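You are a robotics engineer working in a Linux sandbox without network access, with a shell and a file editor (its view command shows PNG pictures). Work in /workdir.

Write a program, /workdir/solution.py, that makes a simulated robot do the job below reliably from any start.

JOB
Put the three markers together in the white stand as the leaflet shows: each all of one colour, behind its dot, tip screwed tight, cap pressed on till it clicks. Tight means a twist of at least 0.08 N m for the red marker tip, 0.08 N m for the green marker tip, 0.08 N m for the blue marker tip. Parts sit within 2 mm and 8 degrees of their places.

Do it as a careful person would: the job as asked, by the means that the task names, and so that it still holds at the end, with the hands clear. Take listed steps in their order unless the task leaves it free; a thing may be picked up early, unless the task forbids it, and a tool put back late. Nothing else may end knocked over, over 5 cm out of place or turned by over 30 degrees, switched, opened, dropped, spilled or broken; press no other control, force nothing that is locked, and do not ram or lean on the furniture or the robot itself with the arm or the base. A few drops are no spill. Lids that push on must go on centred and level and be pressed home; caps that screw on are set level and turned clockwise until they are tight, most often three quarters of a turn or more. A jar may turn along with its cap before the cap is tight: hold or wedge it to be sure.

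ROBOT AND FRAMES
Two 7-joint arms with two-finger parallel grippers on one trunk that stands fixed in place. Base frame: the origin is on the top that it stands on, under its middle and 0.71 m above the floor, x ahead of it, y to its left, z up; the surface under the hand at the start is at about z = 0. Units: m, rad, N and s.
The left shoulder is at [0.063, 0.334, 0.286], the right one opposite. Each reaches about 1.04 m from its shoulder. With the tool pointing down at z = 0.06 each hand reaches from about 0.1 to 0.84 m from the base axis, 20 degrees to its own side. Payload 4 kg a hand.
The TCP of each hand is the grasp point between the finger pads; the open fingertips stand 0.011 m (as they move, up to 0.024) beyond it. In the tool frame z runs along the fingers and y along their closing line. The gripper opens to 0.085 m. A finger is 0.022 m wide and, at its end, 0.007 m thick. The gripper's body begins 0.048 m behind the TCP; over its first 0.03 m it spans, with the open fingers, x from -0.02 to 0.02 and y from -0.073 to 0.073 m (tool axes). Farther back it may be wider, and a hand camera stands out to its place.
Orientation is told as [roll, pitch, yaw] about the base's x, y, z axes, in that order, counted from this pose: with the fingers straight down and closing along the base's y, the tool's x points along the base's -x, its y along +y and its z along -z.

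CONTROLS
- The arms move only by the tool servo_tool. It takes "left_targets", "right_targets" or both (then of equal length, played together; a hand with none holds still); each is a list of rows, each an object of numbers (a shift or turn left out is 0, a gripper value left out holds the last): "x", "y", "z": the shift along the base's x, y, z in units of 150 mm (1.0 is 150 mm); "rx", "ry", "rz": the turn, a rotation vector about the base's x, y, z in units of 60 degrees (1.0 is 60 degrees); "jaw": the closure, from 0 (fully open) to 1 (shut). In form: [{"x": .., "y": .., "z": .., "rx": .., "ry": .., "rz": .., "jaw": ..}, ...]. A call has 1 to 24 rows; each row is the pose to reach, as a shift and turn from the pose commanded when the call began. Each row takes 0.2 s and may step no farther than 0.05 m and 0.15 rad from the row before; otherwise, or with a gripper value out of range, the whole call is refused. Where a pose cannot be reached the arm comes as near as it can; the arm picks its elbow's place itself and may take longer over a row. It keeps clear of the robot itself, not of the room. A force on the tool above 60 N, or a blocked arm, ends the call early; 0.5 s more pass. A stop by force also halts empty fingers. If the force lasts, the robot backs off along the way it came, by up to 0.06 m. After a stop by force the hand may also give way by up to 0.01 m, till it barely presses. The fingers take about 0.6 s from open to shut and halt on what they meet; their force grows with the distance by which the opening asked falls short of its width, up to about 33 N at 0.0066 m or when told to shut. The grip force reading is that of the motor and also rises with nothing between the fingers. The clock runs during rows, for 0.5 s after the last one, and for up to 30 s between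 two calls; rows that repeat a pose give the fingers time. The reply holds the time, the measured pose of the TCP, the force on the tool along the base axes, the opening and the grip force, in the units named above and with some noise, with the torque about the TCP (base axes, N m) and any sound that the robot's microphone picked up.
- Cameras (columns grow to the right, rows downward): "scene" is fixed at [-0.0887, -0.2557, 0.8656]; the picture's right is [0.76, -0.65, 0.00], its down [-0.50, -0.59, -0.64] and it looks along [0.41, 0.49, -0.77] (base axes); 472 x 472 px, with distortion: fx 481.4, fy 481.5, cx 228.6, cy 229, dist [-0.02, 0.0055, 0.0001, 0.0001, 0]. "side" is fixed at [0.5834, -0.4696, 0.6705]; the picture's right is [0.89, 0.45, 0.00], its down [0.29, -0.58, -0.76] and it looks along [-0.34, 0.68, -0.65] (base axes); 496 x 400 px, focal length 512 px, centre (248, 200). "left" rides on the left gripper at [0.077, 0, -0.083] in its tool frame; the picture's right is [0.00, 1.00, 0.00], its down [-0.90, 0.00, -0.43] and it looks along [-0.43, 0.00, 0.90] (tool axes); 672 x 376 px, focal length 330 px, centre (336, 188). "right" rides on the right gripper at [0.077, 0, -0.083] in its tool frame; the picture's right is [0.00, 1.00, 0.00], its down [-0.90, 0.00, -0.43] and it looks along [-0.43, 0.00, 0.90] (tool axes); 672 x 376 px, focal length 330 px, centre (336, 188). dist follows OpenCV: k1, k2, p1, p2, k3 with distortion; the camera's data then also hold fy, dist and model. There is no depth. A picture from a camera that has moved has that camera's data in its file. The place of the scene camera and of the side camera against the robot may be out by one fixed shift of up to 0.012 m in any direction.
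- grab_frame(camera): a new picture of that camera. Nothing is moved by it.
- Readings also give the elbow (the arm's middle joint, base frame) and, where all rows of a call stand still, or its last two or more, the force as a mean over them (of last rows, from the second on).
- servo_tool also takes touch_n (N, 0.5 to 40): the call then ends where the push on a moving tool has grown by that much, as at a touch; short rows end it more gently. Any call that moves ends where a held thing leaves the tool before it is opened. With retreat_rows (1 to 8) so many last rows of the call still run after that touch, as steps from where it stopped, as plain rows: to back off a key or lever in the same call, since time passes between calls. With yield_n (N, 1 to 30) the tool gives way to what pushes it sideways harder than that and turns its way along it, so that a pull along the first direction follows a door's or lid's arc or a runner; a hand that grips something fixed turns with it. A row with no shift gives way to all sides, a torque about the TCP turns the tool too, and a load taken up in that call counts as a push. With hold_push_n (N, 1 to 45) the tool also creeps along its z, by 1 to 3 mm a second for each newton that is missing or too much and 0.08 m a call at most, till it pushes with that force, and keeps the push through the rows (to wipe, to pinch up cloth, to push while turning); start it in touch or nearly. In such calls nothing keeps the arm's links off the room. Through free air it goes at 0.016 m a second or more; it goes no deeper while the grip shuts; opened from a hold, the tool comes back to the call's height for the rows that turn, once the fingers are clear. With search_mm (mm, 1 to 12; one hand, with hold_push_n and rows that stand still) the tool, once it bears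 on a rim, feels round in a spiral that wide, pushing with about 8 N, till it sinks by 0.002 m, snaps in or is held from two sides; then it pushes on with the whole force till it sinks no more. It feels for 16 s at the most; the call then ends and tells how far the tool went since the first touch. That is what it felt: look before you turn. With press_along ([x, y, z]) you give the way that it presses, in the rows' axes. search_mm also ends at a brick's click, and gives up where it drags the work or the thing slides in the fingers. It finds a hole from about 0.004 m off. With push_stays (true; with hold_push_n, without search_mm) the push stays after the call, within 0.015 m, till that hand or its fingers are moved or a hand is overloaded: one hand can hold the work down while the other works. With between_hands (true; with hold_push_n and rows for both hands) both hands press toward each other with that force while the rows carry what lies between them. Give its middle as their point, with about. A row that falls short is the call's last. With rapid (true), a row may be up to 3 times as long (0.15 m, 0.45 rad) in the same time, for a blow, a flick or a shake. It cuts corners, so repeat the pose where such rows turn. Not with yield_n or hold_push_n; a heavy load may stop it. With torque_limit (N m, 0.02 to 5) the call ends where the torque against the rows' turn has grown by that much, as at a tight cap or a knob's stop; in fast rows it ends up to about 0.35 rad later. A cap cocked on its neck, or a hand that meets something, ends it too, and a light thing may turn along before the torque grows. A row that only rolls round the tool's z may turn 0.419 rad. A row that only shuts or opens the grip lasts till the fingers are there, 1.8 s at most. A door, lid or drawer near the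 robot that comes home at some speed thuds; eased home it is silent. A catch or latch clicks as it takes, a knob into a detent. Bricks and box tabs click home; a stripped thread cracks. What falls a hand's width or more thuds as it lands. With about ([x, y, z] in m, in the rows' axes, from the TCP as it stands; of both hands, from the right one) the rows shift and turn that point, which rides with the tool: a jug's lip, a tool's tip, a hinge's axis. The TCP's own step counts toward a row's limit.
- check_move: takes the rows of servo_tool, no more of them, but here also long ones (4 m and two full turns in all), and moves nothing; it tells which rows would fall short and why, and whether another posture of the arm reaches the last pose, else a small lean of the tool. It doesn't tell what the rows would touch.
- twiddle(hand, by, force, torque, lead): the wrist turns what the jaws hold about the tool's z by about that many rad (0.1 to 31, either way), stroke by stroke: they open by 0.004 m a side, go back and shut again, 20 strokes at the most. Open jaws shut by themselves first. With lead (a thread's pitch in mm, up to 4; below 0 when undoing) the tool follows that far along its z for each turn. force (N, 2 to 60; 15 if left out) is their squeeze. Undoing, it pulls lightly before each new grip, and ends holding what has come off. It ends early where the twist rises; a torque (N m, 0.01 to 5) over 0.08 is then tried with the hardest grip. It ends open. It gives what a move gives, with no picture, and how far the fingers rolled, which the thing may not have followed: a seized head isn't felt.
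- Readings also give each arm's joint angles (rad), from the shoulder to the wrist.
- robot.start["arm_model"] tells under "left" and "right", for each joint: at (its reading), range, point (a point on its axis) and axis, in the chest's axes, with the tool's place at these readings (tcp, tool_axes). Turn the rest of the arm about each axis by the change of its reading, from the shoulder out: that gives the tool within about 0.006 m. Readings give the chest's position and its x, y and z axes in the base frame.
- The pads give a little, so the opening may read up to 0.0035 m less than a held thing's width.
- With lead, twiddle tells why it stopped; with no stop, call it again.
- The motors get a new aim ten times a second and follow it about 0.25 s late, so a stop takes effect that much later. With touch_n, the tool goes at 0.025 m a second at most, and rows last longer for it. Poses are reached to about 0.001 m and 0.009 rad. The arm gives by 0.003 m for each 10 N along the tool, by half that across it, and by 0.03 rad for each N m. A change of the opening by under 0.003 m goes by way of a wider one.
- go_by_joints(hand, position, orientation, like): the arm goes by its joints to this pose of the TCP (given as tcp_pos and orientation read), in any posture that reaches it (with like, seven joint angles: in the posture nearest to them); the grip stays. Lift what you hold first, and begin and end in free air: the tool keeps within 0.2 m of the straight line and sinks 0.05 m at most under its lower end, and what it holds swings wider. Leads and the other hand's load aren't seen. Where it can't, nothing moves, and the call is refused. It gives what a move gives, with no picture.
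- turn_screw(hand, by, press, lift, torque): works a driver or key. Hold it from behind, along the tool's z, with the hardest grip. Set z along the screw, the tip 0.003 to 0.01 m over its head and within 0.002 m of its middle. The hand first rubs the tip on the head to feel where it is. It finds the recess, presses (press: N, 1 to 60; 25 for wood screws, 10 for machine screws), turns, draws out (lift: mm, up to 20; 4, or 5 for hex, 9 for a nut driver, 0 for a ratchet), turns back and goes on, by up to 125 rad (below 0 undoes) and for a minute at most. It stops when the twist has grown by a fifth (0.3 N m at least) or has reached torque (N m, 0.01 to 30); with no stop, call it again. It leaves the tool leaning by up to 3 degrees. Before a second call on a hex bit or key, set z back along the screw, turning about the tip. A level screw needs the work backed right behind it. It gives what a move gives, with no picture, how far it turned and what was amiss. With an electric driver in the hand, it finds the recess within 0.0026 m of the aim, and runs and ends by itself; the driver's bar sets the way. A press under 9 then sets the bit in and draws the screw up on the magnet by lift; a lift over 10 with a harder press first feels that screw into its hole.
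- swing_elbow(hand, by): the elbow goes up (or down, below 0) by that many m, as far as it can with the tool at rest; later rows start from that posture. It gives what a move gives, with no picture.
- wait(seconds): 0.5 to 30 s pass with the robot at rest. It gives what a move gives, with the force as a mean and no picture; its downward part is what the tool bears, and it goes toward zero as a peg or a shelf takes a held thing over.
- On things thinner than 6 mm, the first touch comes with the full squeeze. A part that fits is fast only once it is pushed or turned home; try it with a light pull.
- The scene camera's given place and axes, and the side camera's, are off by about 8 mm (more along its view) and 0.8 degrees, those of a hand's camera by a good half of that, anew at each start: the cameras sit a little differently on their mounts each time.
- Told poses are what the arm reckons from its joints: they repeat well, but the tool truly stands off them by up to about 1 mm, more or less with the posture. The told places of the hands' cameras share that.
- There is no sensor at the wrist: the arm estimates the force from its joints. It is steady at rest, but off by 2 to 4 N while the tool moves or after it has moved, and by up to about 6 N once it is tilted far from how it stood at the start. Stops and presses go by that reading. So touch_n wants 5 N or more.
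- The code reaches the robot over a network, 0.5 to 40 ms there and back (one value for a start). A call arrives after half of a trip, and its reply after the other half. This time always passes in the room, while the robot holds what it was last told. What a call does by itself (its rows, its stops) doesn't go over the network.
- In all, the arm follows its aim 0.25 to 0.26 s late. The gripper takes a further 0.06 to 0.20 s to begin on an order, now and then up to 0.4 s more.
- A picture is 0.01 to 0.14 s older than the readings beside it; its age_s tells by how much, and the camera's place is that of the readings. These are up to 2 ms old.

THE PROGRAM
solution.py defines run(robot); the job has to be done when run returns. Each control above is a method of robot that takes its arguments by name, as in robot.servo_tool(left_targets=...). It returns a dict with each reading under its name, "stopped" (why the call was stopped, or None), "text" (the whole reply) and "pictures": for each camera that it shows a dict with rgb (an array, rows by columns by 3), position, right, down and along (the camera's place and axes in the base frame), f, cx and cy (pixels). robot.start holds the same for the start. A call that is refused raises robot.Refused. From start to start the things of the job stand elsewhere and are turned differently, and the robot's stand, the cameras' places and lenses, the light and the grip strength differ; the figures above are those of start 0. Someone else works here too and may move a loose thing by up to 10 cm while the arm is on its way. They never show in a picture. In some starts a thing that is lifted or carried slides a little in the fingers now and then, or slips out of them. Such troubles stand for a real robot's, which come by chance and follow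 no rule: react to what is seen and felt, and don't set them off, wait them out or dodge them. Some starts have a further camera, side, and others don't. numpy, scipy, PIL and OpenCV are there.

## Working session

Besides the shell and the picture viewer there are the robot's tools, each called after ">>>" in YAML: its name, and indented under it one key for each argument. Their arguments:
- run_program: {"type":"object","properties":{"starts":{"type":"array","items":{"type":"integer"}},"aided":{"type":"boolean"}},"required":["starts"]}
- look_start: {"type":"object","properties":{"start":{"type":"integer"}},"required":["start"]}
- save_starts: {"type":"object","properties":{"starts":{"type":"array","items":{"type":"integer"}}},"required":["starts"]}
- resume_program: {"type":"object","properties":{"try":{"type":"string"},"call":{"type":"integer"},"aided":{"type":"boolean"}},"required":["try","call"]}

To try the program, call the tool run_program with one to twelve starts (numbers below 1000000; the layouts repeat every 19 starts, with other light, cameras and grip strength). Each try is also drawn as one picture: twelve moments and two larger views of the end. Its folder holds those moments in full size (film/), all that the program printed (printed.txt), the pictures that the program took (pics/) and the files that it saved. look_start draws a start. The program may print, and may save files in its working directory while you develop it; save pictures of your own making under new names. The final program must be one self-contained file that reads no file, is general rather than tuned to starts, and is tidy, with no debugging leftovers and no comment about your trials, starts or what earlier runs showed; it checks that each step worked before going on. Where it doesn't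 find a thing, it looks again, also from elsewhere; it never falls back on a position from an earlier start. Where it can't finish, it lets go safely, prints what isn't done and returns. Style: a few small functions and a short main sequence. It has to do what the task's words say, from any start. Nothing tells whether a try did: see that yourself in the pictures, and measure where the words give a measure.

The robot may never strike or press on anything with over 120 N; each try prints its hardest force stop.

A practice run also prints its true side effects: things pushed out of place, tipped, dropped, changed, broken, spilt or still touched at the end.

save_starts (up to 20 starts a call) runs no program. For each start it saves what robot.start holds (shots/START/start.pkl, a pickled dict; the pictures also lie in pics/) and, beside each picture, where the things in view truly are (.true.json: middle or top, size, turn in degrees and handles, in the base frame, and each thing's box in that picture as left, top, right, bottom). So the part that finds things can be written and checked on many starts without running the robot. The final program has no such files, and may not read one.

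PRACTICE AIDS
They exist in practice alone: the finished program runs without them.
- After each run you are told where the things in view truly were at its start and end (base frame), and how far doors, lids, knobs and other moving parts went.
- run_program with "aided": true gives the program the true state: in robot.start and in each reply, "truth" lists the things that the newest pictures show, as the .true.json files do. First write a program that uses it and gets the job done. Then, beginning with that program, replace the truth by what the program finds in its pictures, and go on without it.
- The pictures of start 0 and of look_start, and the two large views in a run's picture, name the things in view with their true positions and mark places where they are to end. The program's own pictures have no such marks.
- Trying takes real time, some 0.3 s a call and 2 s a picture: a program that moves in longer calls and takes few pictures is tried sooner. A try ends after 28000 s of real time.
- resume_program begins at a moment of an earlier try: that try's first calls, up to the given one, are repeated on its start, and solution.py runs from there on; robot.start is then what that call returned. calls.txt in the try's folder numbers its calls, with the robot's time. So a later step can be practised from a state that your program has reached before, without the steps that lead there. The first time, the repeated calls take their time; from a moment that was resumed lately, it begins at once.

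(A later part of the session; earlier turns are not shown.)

View /workdir/tmp/a.png

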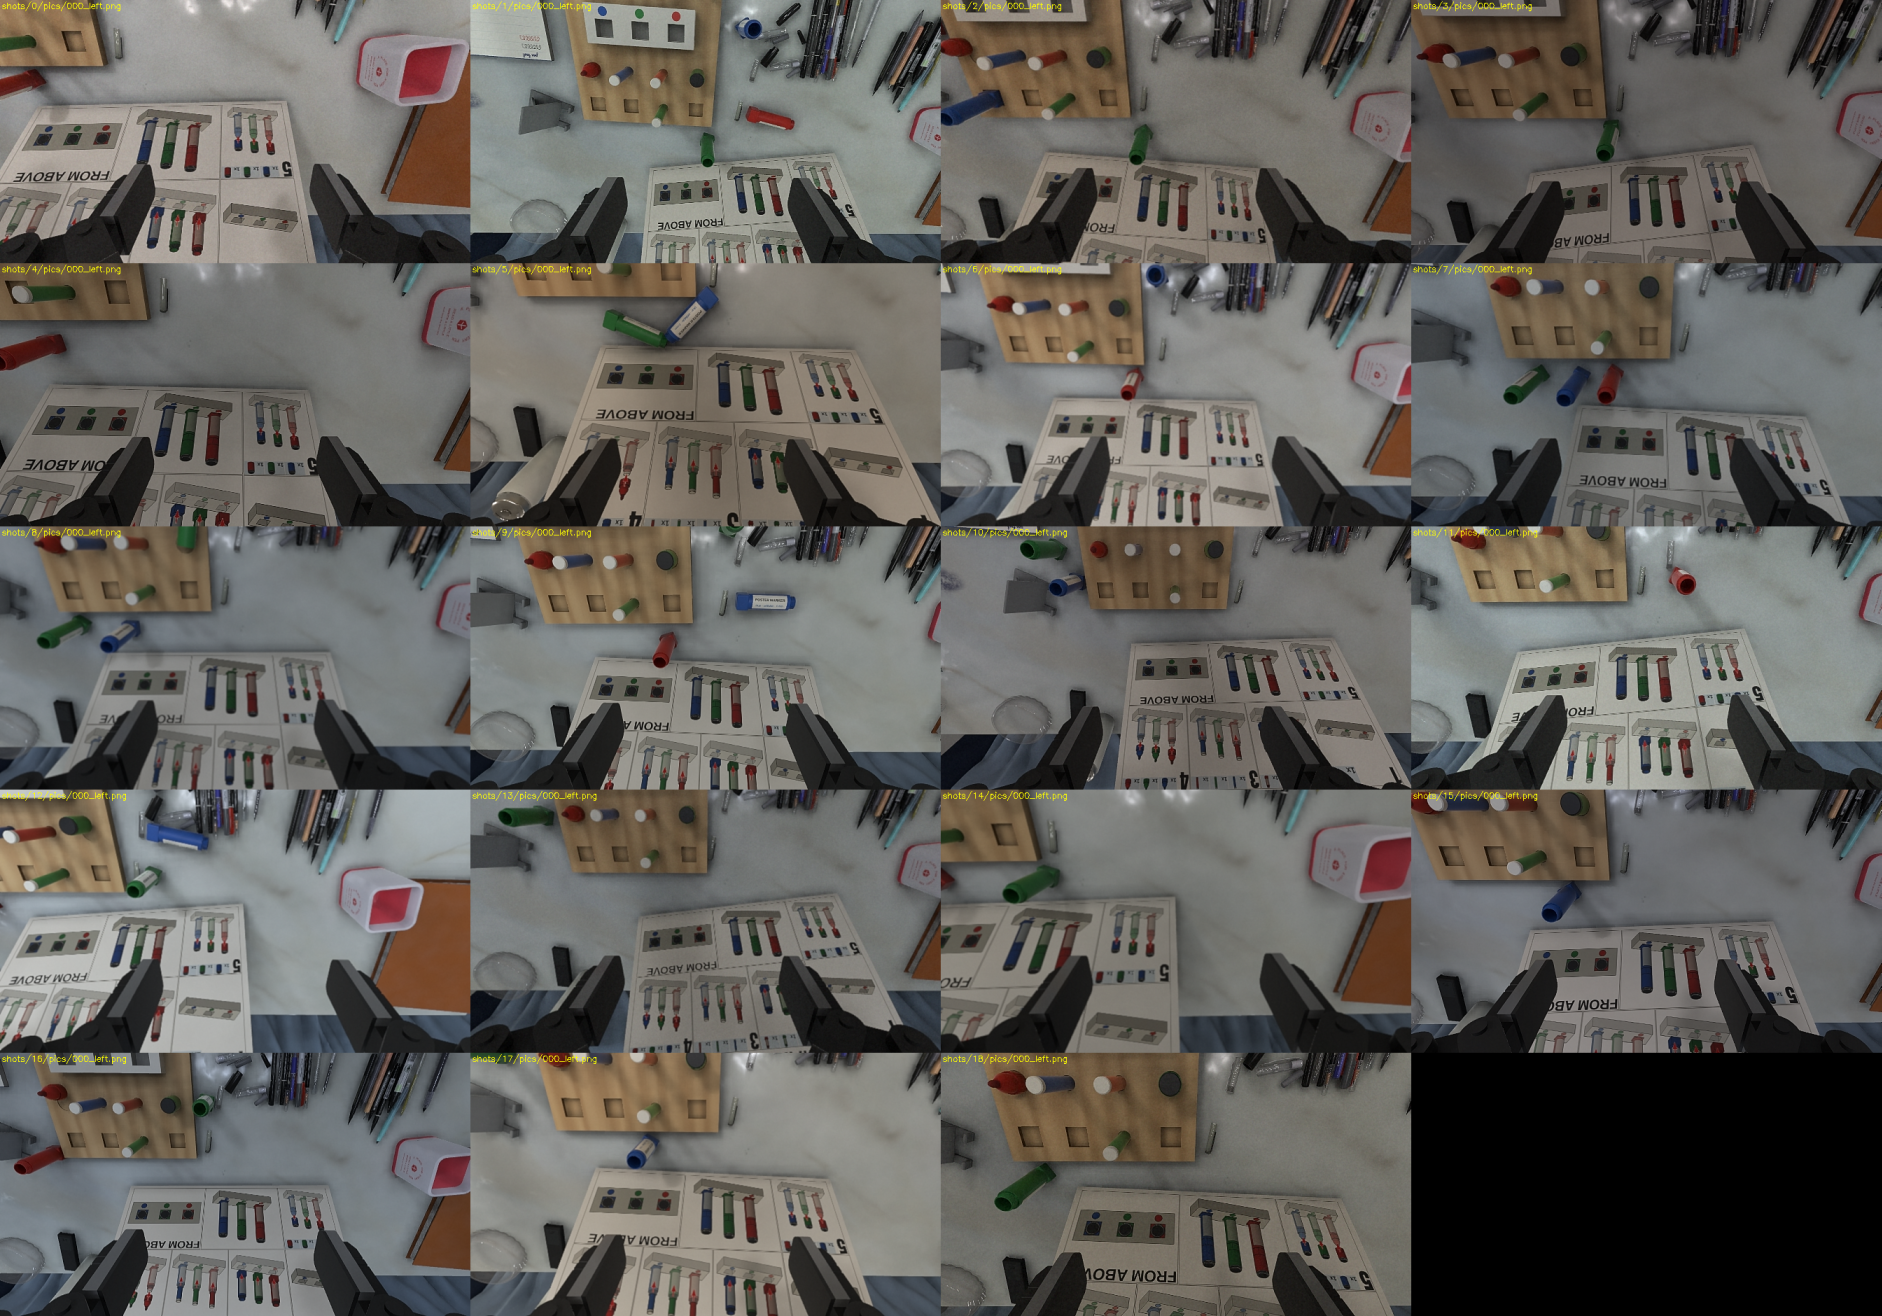

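```bash
mkdir -p /workdir/src; cd /workdir; cat > src/a_geom.py <<'E'
"""Puts three poster markers together in their stand: barrels, cartridges, tips, caps.

Both hand cameras calibrate themselves on the stand. Parts are found by fitting their shapes to
the pictures, and are looked at again before each grasp, in the hand and after each step.
"""
import itertools
from dataclasses import dataclass

import cv2
import numpy as np
from scipy import ndimage
from scipy.optimize import least_squares
from scipy.spatial.transform import Rotation

MM = 0.001
DEG = np.pi / 180
UP = np.array([0.0, 0.0, 1.0])
COLOURS = ("red", "green", "blue")


class Trouble(Exception):
    """A step did not go as it should."""


# ---------------------------------------------------------------- poses (4 x 4 matrices)

def frame(position=(0, 0, 0), turn=(0, 0, 0)):
    pose = np.eye(4)
    pose[:3, :3] = cv2.Rodrigues(np.array(turn, float))[0]
    pose[:3, 3] = position
    return pose


def inverse(pose):
    return np.linalg.inv(pose)


def placed(pose, points):
    return np.asarray(points) @ pose[:3, :3].T + pose[:3, 3]


def shifted(pose, shift):
    return frame(shift) @ pose


def turn_of(pose):
    return Rotation.from_matrix(pose[:3, :3]).as_rotvec()


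def length(vector):
    return np.linalg.norm(vector, axis=-1)


def unit(vector):
    return vector / np.maximum(length(vector), 1e-12)[..., None]


def wrapped(angle):
    return (angle + np.pi) % (2 * np.pi) - np.pi


def turn_between(a, b):
    """The shortest turn that takes the direction a to the direction b."""
    normal = np.cross(a, b)
    if length(normal) < 1e-9 and np.dot(a, b) < 0:
        return np.array([np.pi, 0, 0])
    return unit(normal) * np.arctan2(length(normal), np.dot(a, b))


def tilt_of(pose):
    return np.arccos(np.clip(pose[2, 2], -1, 1))


def yaw_of(pose):
    return np.arctan2(pose[1, 0], pose[0, 0])


FINGERS_DOWN = frame(turn=(0, np.pi, 0))


def tool_pose(position, yaw=0.0, lean=(0, 0, 0)):
    return frame(position, lean) @ frame(turn=UP * yaw) @ FINGERS_DOWN


def yaw_and_lean(tool):
    lean = turn_between(-UP, tool[:3, 2])
    return yaw_of(frame(turn=-lean) @ tool @ FINGERS_DOWN), lean

E
cat > src/m_hand.py <<'E'

# ---------------------------------------------------------------- moving a hand

FULL_OPENING = 0.085
TRAVEL_HEIGHT = 0.33
CAMERA_ON_TOOL = np.array([0.077, 0.0, -0.083])


class Hand:
    """One arm: its last readings, the pose it was last told, and its camera's calibration."""

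    def __init__(self, robot, side):
        self.robot, self.side = robot, side
        self.outward = 1 if side == "left" else -1
        self.shoulder = np.array(robot.start["arm_model"][side]["point"][1]) + robot.start["chest position"]
        self.mount_error = None
        self.parked = False
        self.note(robot.start)
        self.aim = self.pose

    def note(self, reply):
        position, angles, self.width, self.joints, self.elbow = (
            np.array(reply[f"{self.side}_{name}"])
            for name in ("tcp_pos", "orientation", "grip_width", "joint angles", "elbow"))
        self.pose = frame(position, Rotation.from_euler("xyz", angles).as_rotvec()) @ FINGERS_DOWN
        return reply

    def use(self, control, **options):
        """Runs one of the robot's own skills with this hand."""
        reply = self.note(getattr(self.robot, control)(hand=self.side, **options))
        self.aim = self.pose
        return reply

    def bearing(self, tool):
        return np.arctan2(*(tool[:2, 3] - self.shoulder[:2])[::-1])

    def roll(self, tool):
        """The wrist's roll for a pose, from 0 to a full turn; it cannot pass through 0."""
        return (yaw_and_lean(tool)[0] - self.bearing(tool)) % (2 * np.pi)

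    def path(self, poses, step=0.045, turn_step=0.14):
        """Short steps through the poses. Large turns go the way round that the wrist allows."""
        steps, last = [], self.aim
        felt = np.pi - self.outward * self.joints[6]
        roll = felt + wrapped(self.roll(last) - felt)
        for pose in poses:
            (yaw, lean), (new_yaw, new_lean) = yaw_and_lean(last), yaw_and_lean(pose)
            swing = wrapped(self.bearing(pose) - self.bearing(last))
            turn = wrapped(new_yaw - yaw)
            if abs(turn) > 0.2 or abs(swing) > 0.2:
                turn = self.roll(pose) - roll + swing
            shift = pose[:3, 3] - last[:3, 3]
            count = int(max(length(shift) / step, np.hypot(turn, length(new_lean - lean)) / turn_step)) + 1
            count += int(count * min(abs(turn), length(new_lean - lean)) * length(new_lean + lean) / 8)
            steps += [tool_pose(last[:3, 3] + share * shift, yaw + share * turn, lean + share * (new_lean - lean))
                      for share in np.arange(1, count + 1) / count]
            last, roll = pose, roll + turn - swing
        return steps

    def rows(self, steps, opening=None):
        rows, last = [], np.zeros(3)
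        for pose in steps:
            turn = turn_of(pose @ inverse(self.aim))
            turn = min((turn, turn - 2 * np.pi * unit(turn)), key=lambda same: length(same - last))
            values = np.r_[(pose[:3, 3] - self.aim[:3, 3]) / 0.15, turn / (60 * DEG)]
            rows.append(dict(zip(("x", "y", "z", "rx", "ry", "rz"), values.tolist())))
            if opening is not None:
                rows[-1]["jaw"] = float(np.clip(1 - opening / FULL_OPENING, 0, 1))
            last = turn
        return {f"{self.side}_targets": rows}

    def can_follow(self, poses):
        steps = self.path(poses)
        steps = steps[::-1][::len(steps) // 24 + 1][::-1]
        try:
            return "fall short" not in self.robot.check_move(**self.rows(steps))["text"]
        except self.robot.Refused:
            return False

    def move(self, *poses, opening=None, step=0.045, **options):
        """Goes through the poses. Only a touch that was asked for may end the move early."""
        steps = self.path(poses, step)
        calls = len(steps) // 22 + 1
        for numbers in np.array_split(np.arange(len(steps)), calls):
            reply = self.note(self.robot.servo_tool(**self.rows([steps[k] for k in numbers], opening), **options))
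            short = "out of reach" in reply["text"]
            self.aim = self.pose if reply["stopped"] or short else steps[numbers[-1]]
            if short or (reply["stopped"] and "touch_n" not in options):
                raise Trouble(f"the {self.side} hand did not get there: {reply['stopped'] or 'out of reach'}")
            if reply["stopped"]:
                break
        return reply

    def grip(self, opening):
        self.move(self.aim, opening=opening)

    def trim(self, pose):
        """Goes to a nearby pose and takes out what the arm is left off it sideways."""
        for _ in range(4):
            miss = pose[:3, 3] - self.pose[:3, 3]
            turn = turn_of(pose @ inverse(self.pose))
            if length(miss[:2]) < 0.5 * MM and abs(miss[2]) < 1.2 * MM and length(turn) < 0.6 * DEG:
                return
            share = 0.7 if length(miss) < 1.5 * MM else 1.0
            aim = frame(turn=share * turn) @ self.aim
            aim[:3, 3] = self.aim[:3, 3] + share * miss
            self.move(aim)

    def raised(self, height, pose=None):
        pose = self.aim if pose is None else pose
        return shifted(pose, UP * max(0.0, height - pose[2, 3]))

    def lift_elbow(self):
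        wrist = placed(self.pose, (0, 0, -WRIST_BACK))
        across = unit(np.cross(wrist - self.shoulder, UP))
        if abs(np.dot(self.elbow - self.shoulder, across)) > 0.12:
            self.use("swing_elbow", by=0.3)

    def park(self):
        if not self.parked:
            spot = tool_pose(self.shoulder * (1, 1, 0) + (0.27, 0.2 * self.outward, TRAVEL_HEIGHT))
            roll = np.clip(np.pi - self.outward * self.joints[6], 1.2, 5.1)
            self.move(self.raised(TRAVEL_HEIGHT), tool_pose(spot[:3, 3], self.bearing(spot) + roll))
            self.parked = True


WRIST_BACK = 0.31
E
cat > src/dev.py <<'E'

# DEV
import pickle, time
_log=[]
def dev_wrap(robot):
    for name in ('servo_tool','twiddle','swing_elbow','go_by_joints','check_move','wait'):
        def make(name,f):
            def g(**kw):
                t=time.time(); r=f(**kw)
                h=kw.get('hand') or ('left' if 'left_targets' in kw else 'right')
                extra=[l[:150] for l in r['text'].split('\n') if not l.startswith(('left_','right_','chest','time_s','right joints','left joints'))]
                if name=='check_move': print('      . check',h,extra,round(time.time()-t,1))
                else: print('      .',name,h,r['time_s'],r[h+'_tcp_pos'],r[h+'_orientation'],'F',r[h+'_wrist_force'],'w',r[h+'_grip_width'],'j',[round(j,1) for j in r[h+'_joint angles']],extra or '',round(time.time()-t,1))
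                return r
            return g
        setattr(robot,name,make(name,getattr(robot,name)))
E
cat > exp.py <<'E'
def run(robot):
    dev_wrap(robot)
    L,R=Hand(robot,'left'),Hand(robot,'right')
    T={t['name']:t for t in robot.start['truth']}
    data=[]
    def snap(h,tag):
        r=robot.grab_frame(camera=h.side); p=dict(r['pictures'][h.side]); p.update(pose=h.pose,tag=tag,side=h.side,truth=r['truth'],width=h.width); data.append(p)
        T.update({t['name']:t for t in r['truth']})
    L.park()
    R.move(R.raised(0.33))
    for k,(x,y) in enumerate([(0.38,-0.13),(0.24,-0.10),(0.24,0.03),(0.25,0.17),(0.38,0.17),(0.40,0.02)]):
        R.move(tool_pose((x,y,0.33)),opening=0.085)
        if k==0: R.lift_elbow()
        snap(R,'survey')
    c=np.array(T['marker stand']['centre'])
    az=R.bearing(frame(c))
    for roll,lean,h in [(310,(0,0,0),0.17),(240,(0,0.35,0),0.15),(170,(0,0,0),0.17),(100,(0,0,0),0.15)]:
        R.move(tool_pose((c[0],c[1],h),az+roll*DEG,lean)); snap(R,'calib')
    pickle.dump(data,open('data.pkl','wb'))
E
cat src/a_geom.py src/m_hand.py src/dev.py exp.py > solution.py
```

```text
(no output)
```

>>> run_program:
  starts: [0,1,5,9]
  aided: true

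```text
start 0: the program ran to its end; ended at 22 s after 22 calls; force stops 0; side effects: none; picture: runs/007_start0/film.png
truly, at the start (base frame, m): marker stand middle [0.299, 0.06, 0.029], turned -90.0 degrees; red marker barrel middle [0.503, 0.067, 0.049], turned 114.0 degrees; red ink cartridge middle [0.377, 0.092, 0.049], turned -90.0 degrees; green marker barrel middle [0.204, 0.234, 0.049], turned -57.0 degrees; green ink cartridge middle [0.445, 0.092, 0.049], turned -90.0 degrees; blue marker barrel middle [0.497, -0.086, 0.049], turned 155.0 degrees; blue ink cartridge middle [0.377, 0.028, 0.049], turned -90.0 degrees; red marker tip middle [0.366, -0.016, 0.04], turned 75.0 degrees; red marker cap middle [0.236, 0.082, 0.037], turned 61.0 degrees; green marker tip middle [0.225, 0.028, 0.038], turned -90.0 degrees; green marker cap middle [0.377, 0.156, 0.035], turned -90.0 degrees; blue marker tip middle [0.236, 0.153, 0.04], turned 46.0 degrees; blue marker cap middle [0.225, -0.036, 0.035], turned -90.0 degrees; marker leaflet middle [0.64, 0.27, 0.133], turned -89.0 degrees; long grey twin marker cap middle [0.363, 0.377, 0.012], turned -88.0 degrees; blue gel pen cap middle [0.35, 0.365, 0.009], turned -89.0 degrees
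truly, at the end (base frame, m): marker stand middle [0.299, 0.06, 0.029], turned -90.0 degrees; red marker barrel middle [0.503, 0.067, 0.049], turned 114.0 degrees; red ink cartridge middle [0.377, 0.092, 0.049], turned -90.0 degrees; green marker barrel middle [0.204, 0.234, 0.049], turned -57.0 degrees; green ink cartridge middle [0.445, 0.092, 0.049], turned -90.0 degrees; blue marker barrel middle [0.497, -0.086, 0.049], turned 155.0 degrees; blue ink cartridge middle [0.377, 0.028, 0.049], turned -90.0 degrees; red marker tip middle [0.366, -0.016, 0.04], turned 75.0 degrees; red marker cap middle [0.236, 0.082, 0.037], turned 61.0 degrees; green marker tip middle [0.225, 0.028, 0.038], turned -90.0 degrees; green marker cap middle [0.377, 0.156, 0.035], turned -90.0 degrees; blue marker tip middle [0.236, 0.153, 0.04], turned 46.0 degrees; blue marker cap middle [0.225, -0.036, 0.035], turned -90.0 degrees; marker work board middle [0.335, 0.06, 0.008], turned -90.0 degrees; frosted gel pen cap middle [0.369, 0.237, 0.004], turned -102.0 degrees; rollerball cap middle [0.304, 0.258, 0.005], turned 12.0 degrees
      . servo_tool left 1.8 [0.3323, 0.5343, 0.33] [-0.003, -0.009, -0.546] F [-1.7, 0.6, 0.9] w 0.0853 j [0.4, 0.1, 1.2, 1.7, -0.1, 1.4, -1.8]  2.2
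      . servo_tool right 2.5 [0.3667, -0.0832, 0.3567] [0.0, 0.0, 0.0] F [0.6, 1.0, -0.9] w 0.0853 j [0.5, 0.2, -0.3, 1.5, 0.1, 1.5, 2.4]  0.9
      . servo_tool right 3.4 [0.3795, -0.1304, 0.3301] [0.002, 0.0, 0.0] F [0.9, 2.0, -0.4] w 0.0853 j [0.4, 0.2, -0.2, 1.6, 0.0, 1.4, 2.5]  1.9
      . servo_tool right 5.0 [0.2396, -0.0999, 0.3297] [0.0, -0.002, 0.0] F [0.7, 1.2, 1.2] w 0.0853 j [0.5, -0.0, -0.4, 1.8, -0.0, 1.4, 2.3]  1.4
      . servo_tool right 6.9 [0.2405, 0.029, 0.3309] [0.0, 0.0, 0.0] F [1.2, 0.8, 0.5] w 0.0853 j [0.7, 0.3, -0.5, 1.5, 0.1, 1.4, 1.9]  1.5
      . servo_tool right 8.2 [0.2502, 0.1694, 0.3295] [-0.003, 0.0, -0.002] F [-0.6, 0.2, -0.4] w 0.0853 j [1.0, 0.6, -0.4, 1.0, 0.2, 1.6, 1.8]  1.4
      . servo_tool right 10.2 [0.3798, 0.1704, 0.3306] [0.0, 0.0, 0.0] F [0.1, 1.4, 1.7] w 0.0853 j [0.9, 0.8, -0.4, 0.7, 0.3, 1.7, 2.0]  1.7
      . servo_tool right 12.3 [0.4004, 0.0205, 0.3295] [0.0, 0.0, 0.0] F [-0.3, 2.8, -0.2] w 0.0853 j [0.5, 0.5, -0.5, 1.2, 0.2, 1.5, 2.2]  1.9
      . servo_tool right 14.0 [0.2987, 0.0604, 0.1702] [0.002, 0.002, 0.155] F [-0.6, -0.3, -0.3] w 0.0853 j [0.7, 0.5, -0.5, 1.7, 0.3, 1.0, 2.0]  1.7
      . servo_tool right 16.5 [0.2988, 0.0606, 0.15] [-0.308, 0.164, -1.091] F [-0.5, 0.6, 0.8] w 0.0853 j [0.7, 0.7, -0.3, 1.5, -0.1, 1.2, 1.2]  2.5
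      . servo_tool right 19.1 [0.2995, 0.0605, 0.171] [-0.002, -0.002, -2.281] F [0.0, 1.2, -0.9] w 0.0853 j [1.1, 0.5, 0.2, 1.7, -0.1, 1.0, -0.1]  2.6
      . servo_tool right 21.5 [0.2991, 0.06, 0.1502] [-0.002, -0.002, 2.772] F [0.5, 1.7, 0.9] w 0.0853 j [1.3, 0.5, 0.5, 1.7, -0.3, 0.9, -1.1]  2.5

start 1: the program ran to its end; ended at 25 s after 23 calls; force stops 0; side effects: none; picture: runs/007_start1/film.png
truly, at the start (base frame, m): marker stand middle [0.293, -0.012, 0.029], turned -93.0 degrees; red marker barrel middle [0.464, 0.228, 0.013], turned -105.0 degrees; red ink cartridge middle [0.373, 0.015, 0.049], turned -93.0 degrees; green marker barrel middle [0.516, 0.099, 0.049], turned 159.0 degrees; green ink cartridge middle [0.44, 0.011, 0.049], turned -93.0 degrees; blue marker barrel middle [0.294, 0.162, 0.049], turned -54.0 degrees; blue ink cartridge middle [0.369, -0.049, 0.049], turned -93.0 degrees; red marker tip middle [0.365, -0.113, 0.038], turned -93.0 degrees; red marker cap middle [0.221, 0.024, 0.035], turned -93.0 degrees; green marker tip middle [0.217, -0.04, 0.038], turned -93.0 degrees; green marker cap middle [0.376, 0.079, 0.035], turned -93.0 degrees; blue marker tip middle [0.237, 0.107, 0.04], turned -179.0 degrees; blue marker cap middle [0.213, -0.104, 0.035], turned -93.0 degrees; phone stand middle [0.452, -0.223, 0.037], turned -114.0 degrees; scribble pad middle [0.275, -0.285, 0.005], turned -94.0 degrees; flask lid middle [0.767, -0.138, 0.147], turned -90.0 degrees
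truly, at the end (base frame, m): marker stand middle [0.293, -0.012, 0.029], turned -93.0 degrees; red marker barrel middle [0.464, 0.228, 0.013], turned -105.0 degrees; red ink cartridge middle [0.373, 0.015, 0.049], turned -93.0 degrees; green marker barrel middle [0.516, 0.099, 0.049], turned 159.0 degrees; green ink cartridge middle [0.44, 0.011, 0.049], turned -93.0 degrees; blue marker barrel middle [0.294, 0.162, 0.049], turned -54.0 degrees; blue ink cartridge middle [0.369, -0.049, 0.049], turned -93.0 degrees; red marker tip middle [0.365, -0.113, 0.038], turned -93.0 degrees; red marker cap middle [0.221, 0.024, 0.035], turned -93.0 degrees; green marker tip middle [0.217, -0.04, 0.038], turned -93.0 degrees; green marker cap middle [0.376, 0.079, 0.035], turned -93.0 degrees; blue marker tip middle [0.237, 0.107, 0.04], turned -179.0 degrees; blue marker cap middle [0.213, -0.104, 0.035], turned -93.0 degrees; marker work board middle [0.329, -0.014, 0.008], turned -93.0 degrees; frosted gel pen cap middle [0.369, 0.187, 0.004], turned -102.0 degrees; rollerball cap middle [0.304, 0.208, 0.005], turned 12.0 degrees
      . servo_tool left 3.6 [0.3319, 0.5355, 0.3297] [0.002, 0.0, 1.834] F [-1.0, -0.8, 1.7] w 0.0852 j [-0.3, 0.1, 0.4, 1.7, -0.0, 1.4, 2.0]  3.8
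      . servo_tool right 4.4 [0.4667, -0.2779, 0.3302] [0.0, -0.003, 0.0] F [1.7, 0.2, 0.2] w 0.0852 j [-0.7, 0.6, -1.4, 1.5, 0.5, 1.5, 2.5]  1.6
      . servo_tool right 5.7 [0.3795, -0.1295, 0.3302] [-0.004, -0.004, -0.002] F [2.2, -0.3, 0.9] w 0.0852 j [-0.3, 0.4, -1.3, 1.6, 0.4, 1.5, 2.1]  1.3
      . swing_elbow right 7.4 [0.3797, -0.1301, 0.3298] [0.0, -0.002, 0.0] F [1.7, 0.1, 1.5] w 0.0852 j [-0.1, 0.3, -0.9, 1.6, 0.2, 1.4, 2.4] ['right hand out of reach, approached as far as the arm can: row 1'] 2.2
      . servo_tool right 8.8 [0.2396, -0.0995, 0.33] [-0.002, -0.007, 0.0] F [2.4, 0.0, 0.1] w 0.0852 j [-0.1, -0.0, -0.9, 1.8, -0.0, 1.4, 2.3]  1.3
      . servo_tool right 10.7 [0.2418, 0.0301, 0.3307] [0.002, -0.002, 0.0] F [1.6, 0.9, -0.9] w 0.0852 j [0.4, 0.3, -0.9, 1.5, 0.3, 1.4, 1.8]  1.9
      . servo_tool right 12.1 [0.2504, 0.1702, 0.3291] [-0.005, 0.004, 0.0] F [0.6, 0.0, -0.3] w 0.0852 j [0.8, 0.7, -0.8, 1.0, 0.5, 1.6, 1.6]  1.3
      . servo_tool right 14.0 [0.3801, 0.1706, 0.3311] [0.0, 0.0, -0.002] F [2.4, -0.7, -0.2] w 0.0852 j [0.8, 0.8, -0.8, 0.7, 0.5, 1.8, 1.9]  1.7
      . servo_tool right 16.1 [0.4005, 0.0202, 0.331] [0.0, 0.0, 0.0] F [0.8, -1.6, 0.6] w 0.0852 j [0.3, 0.6, -0.8, 1.2, 0.4, 1.5, 2.0]  2.1
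      . servo_tool right 17.6 [0.2928, -0.0113, 0.1702] [-0.002, 0.004, 0.061] F [1.2, -0.3, 0.6] w 0.0852 j [0.3, 0.5, -0.8, 1.9, 0.5, 1.0, 1.8]  1.7
      . servo_tool right 20.2 [0.2932, -0.0115, 0.1504] [-0.321, 0.138, -1.178] F [1.8, 0.0, 1.7] w 0.0852 j [0.4, 0.6, -0.6, 1.7, 0.1, 1.1, 1.0]  2.1
      . servo_tool right 22.7 [0.2934, -0.0116, 0.1712] [-0.005, 0.005, -2.381] F [1.9, 0.5, -0.6] w 0.0852 j [0.8, 0.4, -0.2, 1.9, 0.1, 0.9, -0.3]  2.4
      . servo_tool right 25.1 [0.2929, -0.0114, 0.1502] [0.0, 0.0, 2.679] F [1.0, -0.6, 1.0] w 0.0852 j [1.0, 0.4, 0.1, 1.9, -0.1, 0.8, -1.3]  2.4

start 5: the program ran to its end; ended at 34 s after 24 calls; force stops 0; side effects: none; picture: runs/007_start5/film.png
truly, at the start (base frame, m): marker stand middle [0.287, -0.09, 0.029], turned -94.0 degrees; red marker barrel middle [0.326, -0.236, 0.049], turned 99.0 degrees; red ink cartridge middle [0.377, -0.058, 0.049], turned -90.0 degrees; green marker barrel middle [0.529, -0.053, 0.013], turned 66.0 degrees; green ink cartridge middle [0.445, -0.058, 0.049], turned -90.0 degrees; blue marker barrel middle [0.508, 0.031, 0.013], turned -135.0 degrees; blue ink cartridge middle [0.377, -0.122, 0.049], turned -90.0 degrees; red marker tip middle [0.377, -0.186, 0.038], turned -90.0 degrees; red marker cap middle [0.225, -0.058, 0.035], turned -90.0 degrees; green marker tip middle [0.225, -0.122, 0.038], turned -90.0 degrees; green marker cap middle [0.377, 0.006, 0.035], turned -90.0 degrees; blue marker tip middle [0.225, 0.006, 0.038], turned -90.0 degrees; blue marker cap middle [0.225, -0.186, 0.035], turned -90.0 degrees; marker leaflet middle [0.654, 0.092, 0.133], turned -91.0 degrees; phone stand middle [0.452, -0.323, 0.037], turned -114.0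 degrees; olive gel pen cap middle [0.446, 0.067, 0.004], turned 86.0 degrees
truly, at the end (base frame, m): marker stand middle [0.287, -0.09, 0.029], turned -94.0 degrees; red marker barrel middle [0.326, -0.236, 0.049], turned 99.0 degrees; red ink cartridge middle [0.377, -0.058, 0.049], turned -90.0 degrees; green marker barrel middle [0.529, -0.053, 0.013], turned 66.0 degrees; green ink cartridge middle [0.445, -0.058, 0.049], turned -90.0 degrees; blue marker barrel middle [0.508, 0.031, 0.013], turned -135.0 degrees; blue ink cartridge middle [0.377, -0.122, 0.049], turned -90.0 degrees; red marker tip middle [0.377, -0.186, 0.038], turned -90.0 degrees; red marker cap middle [0.225, -0.058, 0.035], turned -90.0 degrees; green marker tip middle [0.225, -0.122, 0.038], turned -90.0 degrees; green marker cap middle [0.377, 0.006, 0.035], turned -90.0 degrees; blue marker tip middle [0.225, 0.006, 0.038], turned -90.0 degrees; blue marker cap middle [0.225, -0.186, 0.035], turned -90.0 degrees; marker work board middle [0.335, -0.09, 0.008], turned -90.0 degrees; frosted gel pen cap middle [0.369, 0.087, 0.004], turned -102.0 degrees; rollerball cap middle [0.304, 0.108, 0.005], turned 12.0 degrees
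      . servo_tool left 3.8 [0.332, 0.5355, 0.3304] [0.0, 0.0, 1.843] F [1.5, -3.3, -0.5] w 0.0852 j [-0.5, 0.1, 0.2, 1.7, -0.0, 1.4, 2.0]  5.4
      . servo_tool right 4.8 [0.4504, -0.4196, 0.3299] [0.002, -0.002, -0.002] F [-0.4, -0.2, -0.3] w 0.0852 j [0.7, 0.5, 1.4, 1.6, -0.5, 1.5, -2.4]  1.1
      . servo_tool right 8.3 [0.427, -0.3225, 0.3299] [0.0, 0.004, 2.094] F [1.0, -1.8, -0.2] w 0.0852 j [0.8, 0.2, 0.9, 1.7, -0.1, 1.4, -0.9]  3.3
      . servo_tool right 11.8 [0.4037, -0.2258, 0.3297] [-0.004, 0.0, -2.089] F [1.6, 0.2, 1.1] w 0.0852 j [0.8, 0.1, 0.5, 1.7, -0.1, 1.4, 0.8]  4.4
      . servo_tool right 15.3 [0.3795, -0.1297, 0.33] [0.002, -0.002, 0.005] F [1.2, -1.7, -0.6] w 0.0852 j [0.8, 0.2, 0.2, 1.6, -0.0, 1.4, 2.6]  3.2
      . servo_tool right 16.7 [0.2396, -0.0996, 0.3301] [0.002, -0.005, 0.002] F [-0.3, 0.6, -0.3] w 0.0852 j [1.0, -0.0, 0.0, 1.8, 0.0, 1.4, 2.2]  1.3
      . servo_tool right 18.6 [0.24, 0.0295, 0.3309] [0.002, -0.002, 0.002] F [2.0, 0.1, -1.1] w 0.0852 j [1.1, 0.2, 0.0, 1.5, -0.0, 1.4, 2.0]  1.8
      . servo_tool right 20.0 [0.2505, 0.1691, 0.33] [-0.002, 0.0, 0.002] F [0.7, -0.6, -1.9] w 0.0852 j [1.2, 0.6, 0.0, 1.0, -0.0, 1.6, 1.9]  1.3
      . servo_tool right 21.9 [0.3797, 0.1704, 0.3304] [0.002, -0.002, 0.002] F [1.2, -0.2, -1.1] w 0.0852 j [1.0, 0.7, 0.0, 0.7, -0.0, 1.7, 2.1]  1.9
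      . servo_tool right 24.0 [0.4005, 0.0209, 0.3292] [0.002, -0.002, 0.002] F [1.2, 0.8, -0.5] w 0.0852 j [0.8, 0.4, 0.0, 1.2, -0.0, 1.5, 2.4]  1.9
      . servo_tool right 25.6 [0.2876, -0.0894, 0.1696] [-0.002, 0.002, -0.038] F [0.3, 0.2, -2.3] w 0.0852 j [0.8, 0.2, 0.0, 2.1, -0.0, 0.8, 2.3]  1.6
      . servo_tool right 28.9 [0.2865, -0.0897, 0.1507] [-0.334, 0.106, -1.279] F [-0.6, -0.5, 1.0] w 0.0852 j [0.8, 0.5, 0.2, 1.9, -0.3, 1.1, 1.5]  3.4
      . servo_tool right 31.5 [0.2871, -0.0892, 0.1706] [-0.002, -0.002, -2.491] F [0.9, 0.5, -0.7] w 0.0852 j [1.3, 0.3, 0.6, 2.1, -0.2, 0.8, 0.1]  2.3
      . servo_tool right 33.8 [0.2867, -0.0896, 0.1501] [-0.002, -0.002, 2.578] F [0.4, -1.2, -2.6] w 0.0852 j [1.5, 0.4, 0.9, 2.1, -0.4, 0.8, -0.9]  2.2

start 9: the program ran to its end; ended at 26 s after 23 calls; force stops 0; side effects: none; picture: runs/007_start9/film.png
truly, at the start (base frame, m): marker stand middle [0.3, -0.038, 0.029], turned 91.0 degrees; red marker barrel middle [0.518, 0.064, 0.049], turned 107.0 degrees; red ink cartridge middle [0.379, 0.011, 0.049], turned -90.0 degrees; green marker barrel middle [0.333, 0.168, 0.049], turned 159.0 degrees; green ink cartridge middle [0.447, 0.012, 0.049], turned -90.0 degrees; blue marker barrel middle [0.446, 0.232, 0.013], turned -2.0 degrees; blue ink cartridge middle [0.38, -0.053, 0.049], turned -90.0 degrees; red marker tip middle [0.38, -0.117, 0.038], turned -90.0 degrees; red marker cap middle [0.227, 0.011, 0.035], turned -90.0 degrees; green marker tip middle [0.21, -0.067, 0.04], turned -178.0 degrees; green marker cap middle [0.379, 0.075, 0.035], turned -90.0 degrees; blue marker tip middle [0.227, 0.075, 0.038], turned -90.0 degrees; blue marker cap middle [0.228, -0.117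, 0.035], turned -90.0 degrees; phone stand middle [0.452, -0.223, 0.037], turned -114.0 degrees; marker leaflet middle [0.659, 0.124, 0.133], turned -93.0 degrees; olive gel pen cap middle [0.45, 0.164, 0.004], turned 81.0 degrees
truly, at the end (base frame, m): marker stand middle [0.3, -0.038, 0.029], turned 91.0 degrees; red marker barrel middle [0.518, 0.064, 0.049], turned 107.0 degrees; red ink cartridge middle [0.379, 0.011, 0.049], turned -90.0 degrees; green marker barrel middle [0.333, 0.168, 0.049], turned 159.0 degrees; green ink cartridge middle [0.447, 0.012, 0.049], turned -90.0 degrees; blue marker barrel middle [0.446, 0.232, 0.013], turned -2.0 degrees; blue ink cartridge middle [0.38, -0.053, 0.049], turned -90.0 degrees; red marker tip middle [0.38, -0.117, 0.038], turned -90.0 degrees; red marker cap middle [0.227, 0.011, 0.035], turned -90.0 degrees; green marker tip middle [0.21, -0.067, 0.04], turned -178.0 degrees; green marker cap middle [0.379, 0.075, 0.035], turned -90.0 degrees; blue marker tip middle [0.227, 0.075, 0.038], turned -90.0 degrees; blue marker cap middle [0.228, -0.117, 0.035], turned -90.0 degrees; marker work board middle [0.338, -0.021, 0.008], turned -90.0 degrees; phone stand middle [0.452, -0.223, 0.037], turned -114.0 degrees; frosted gel pen cap middle [0.369, 0.187, 0.004], turned -102.0 degrees
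      . servo_tool left 4.3 [0.3308, 0.5345, 0.3299] [-0.003, 0.0, 1.838] F [0.3, 0.9, -0.2] w 0.0851 j [-0.6, 0.1, 0.1, 1.7, -0.0, 1.4, 2.0]  5.4
      . servo_tool right 5.4 [0.4695, -0.2727, 0.3305] [0.0, 0.0, -0.002] F [-1.5, 2.3, 0.4] w 0.0851 j [-0.7, 0.6, -1.3, 1.5, 0.5, 1.5, 2.5]  1.0
      . servo_tool right 6.7 [0.3792, -0.1304, 0.3305] [-0.005, -0.002, -0.003] F [0.2, 1.2, -0.5] w 0.0851 j [-0.3, 0.4, -1.3, 1.6, 0.4, 1.5, 2.1]  2.0
      . swing_elbow right 8.4 [0.3794, -0.1302, 0.3297] [0.0, 0.002, -0.004] F [0.1, 0.6, 0.4] w 0.0851 j [-0.1, 0.3, -0.8, 1.6, 0.2, 1.4, 2.4] ['right hand out of reach, approached as far as the arm can: row 1'] 1.7
      . servo_tool right 9.9 [0.2405, -0.0999, 0.33] [-0.002, -0.001, 0.004] F [-0.8, 0.3, 0.0] w 0.0851 j [-0.1, -0.0, -0.9, 1.8, -0.0, 1.4, 2.3]  1.4
      . servo_tool right 11.8 [0.2409, 0.0296, 0.3307] [-0.002, 0.002, 0.003] F [0.6, 0.1, -1.0] w 0.0851 j [0.4, 0.3, -0.9, 1.5, 0.3, 1.4, 1.8]  1.7
      . servo_tool right 13.2 [0.2504, 0.1695, 0.3309] [-0.005, 0.002, 0.005] F [-2.0, 0.5, 1.3] w 0.0851 j [0.8, 0.7, -0.8, 1.0, 0.5, 1.6, 1.6]  1.2
      . servo_tool right 15.0 [0.3809, 0.1708, 0.332] [0.0, 0.0, 0.005] F [0.4, 0.5, 1.6] w 0.0851 j [0.8, 0.8, -0.8, 0.7, 0.5, 1.8, 1.9]  1.9
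      . servo_tool right 17.1 [0.4014, 0.0205, 0.3308] [-0.002, 0.002, 0.005] F [0.0, 1.1, 2.0] w 0.0851 j [0.3, 0.6, -0.8, 1.2, 0.4, 1.6, 2.0]  1.9
      . servo_tool right 18.6 [0.3009, -0.0374, 0.1704] [0.002, -0.007, 0.012] F [-1.1, 1.0, 0.9] w 0.0851 j [0.3, 0.5, -0.8, 1.9, 0.4, 0.9, 1.8]  1.4
      . servo_tool right 21.2 [0.3009, -0.0376, 0.1503] [-0.33, 0.117, -1.231] F [0.2, -0.2, 1.9] w 0.0851 j [0.3, 0.6, -0.6, 1.7, 0.1, 1.1, 1.1]  2.5
      . servo_tool right 23.7 [0.3008, -0.0378, 0.1701] [0.0, 0.003, -2.433] F [0.0, 0.7, -0.7] w 0.0851 j [0.7, 0.3, -0.2, 1.9, 0.1, 0.9, -0.3]  2.6
      . servo_tool right 26.0 [0.3006, -0.0371, 0.15] [-0.002, 0.0, 2.634] F [-0.9, 0.7, 3.1] w 0.0851 j [1.0, 0.4, 0.1, 2.0, -0.0, 0.8, -1.3]  2.2
```

```bash
cd /workdir; ls -la --time-style=full-iso runs/*/printed.txt | tail -4; R=$(ls -d runs/* | tail -1); ls $R; cat $R/printed.txt | cut -c1-220
```

```text
-rw-r--r-- 1 agent agent  1761 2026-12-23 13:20:08.232711936 +0000 runs/007_start0/printed.txt
-rw-r--r-- 1 agent agent  1997 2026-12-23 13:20:11.320530077 +0000 runs/007_start1/printed.txt
-rw-r--r-- 1 agent agent  2105 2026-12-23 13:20:20.865740571 +0000 runs/007_start5/printed.txt
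-rw-r--r-- 1 agent agent  2008 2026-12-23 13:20:12.673876852 +0000 runs/007_start9/printed.txt
calls.txt
data.pkl
film
film.png
pics
printed.txt
solution.py
      . servo_tool left 4.3 [0.3308, 0.5345, 0.3299] [-0.003, 0.0, 1.838] F [0.3, 0.9, -0.2] w 0.0851 j [-0.6, 0.1, 0.1, 1.7, -0.0, 1.4, 2.0]  5.4
      . servo_tool right 5.4 [0.4695, -0.2727, 0.3305] [0.0, 0.0, -0.002] F [-1.5, 2.3, 0.4] w 0.0851 j [-0.7, 0.6, -1.3, 1.5, 0.5, 1.5, 2.5]  1.0
      . servo_tool right 6.7 [0.3792, -0.1304, 0.3305] [-0.005, -0.002, -0.003] F [0.2, 1.2, -0.5] w 0.0851 j [-0.3, 0.4, -1.3, 1.6, 0.4, 1.5, 2.1]  2.0
      . swing_elbow right 8.4 [0.3794, -0.1302, 0.3297] [0.0, 0.002, -0.004] F [0.1, 0.6, 0.4] w 0.0851 j [-0.1, 0.3, -0.8, 1.6, 0.2, 1.4, 2.4] ['right hand out of reach, approached as far as the arm can: row 1'] 1.7
      . servo_tool right 9.9 [0.2405, -0.0999, 0.33] [-0.002, -0.001, 0.004] F [-0.8, 0.3, 0.0] w 0.0851 j [-0.1, -0.0, -0.9, 1.8, -0.0, 1.4, 2.3]  1.4
      . servo_tool right 11.8 [0.2409, 0.0296, 0.3307] [-0.002, 0.002, 0.003] F [0.6, 0.1, -1.0] w 0.0851 j [0.4, 0.3, -0.9, 1.5, 0.3, 1.4, 1.8]  1.7
      . servo_tool right 13.2 [0.2504, 0.1695, 0.3309] [-0.005, 0.002, 0.005] F [-2.0, 0.5, 1.3] w 0.0851 j [0.8, 0.7, -0.8, 1.0, 0.5, 1.6, 1.6]  1.2
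      . servo_tool right 15.0 [0.3809, 0.1708, 0.332] [0.0, 0.0, 0.005] F [0.4, 0.5, 1.6] w 0.0851 j [0.8, 0.8, -0.8, 0.7, 0.5, 1.8, 1.9]  1.9
      . servo_tool right 17.1 [0.4014, 0.0205, 0.3308] [-0.002, 0.002, 0.005] F [0.0, 1.1, 2.0] w 0.0851 j [0.3, 0.6, -0.8, 1.2, 0.4, 1.6, 2.0]  1.9
      . servo_tool right 18.6 [0.3009, -0.0374, 0.1704] [0.002, -0.007, 0.012] F [-1.1, 1.0, 0.9] w 0.0851 j [0.3, 0.5, -0.8, 1.9, 0.4, 0.9, 1.8]  1.4
      . servo_tool right 21.2 [0.3009, -0.0376, 0.1503] [-0.33, 0.117, -1.231] F [0.2, -0.2, 1.9] w 0.0851 j [0.3, 0.6, -0.6, 1.7, 0.1, 1.1, 1.1]  2.5
      . servo_tool right 23.7 [0.3008, -0.0378, 0.1701] [0.0, 0.003, -2.433] F [0.0, 0.7, -0.7] w 0.0851 j [0.7, 0.3, -0.2, 1.9, 0.1, 0.9, -0.3]  2.6
      . servo_tool right 26.0 [0.3006, -0.0371, 0.15] [-0.002, 0.0, 2.634] F [-0.9, 0.7, 3.1] w 0.0851 j [1.0, 0.4, 0.1, 2.0, -0.0, 0.8, -1.3]  2.2
```

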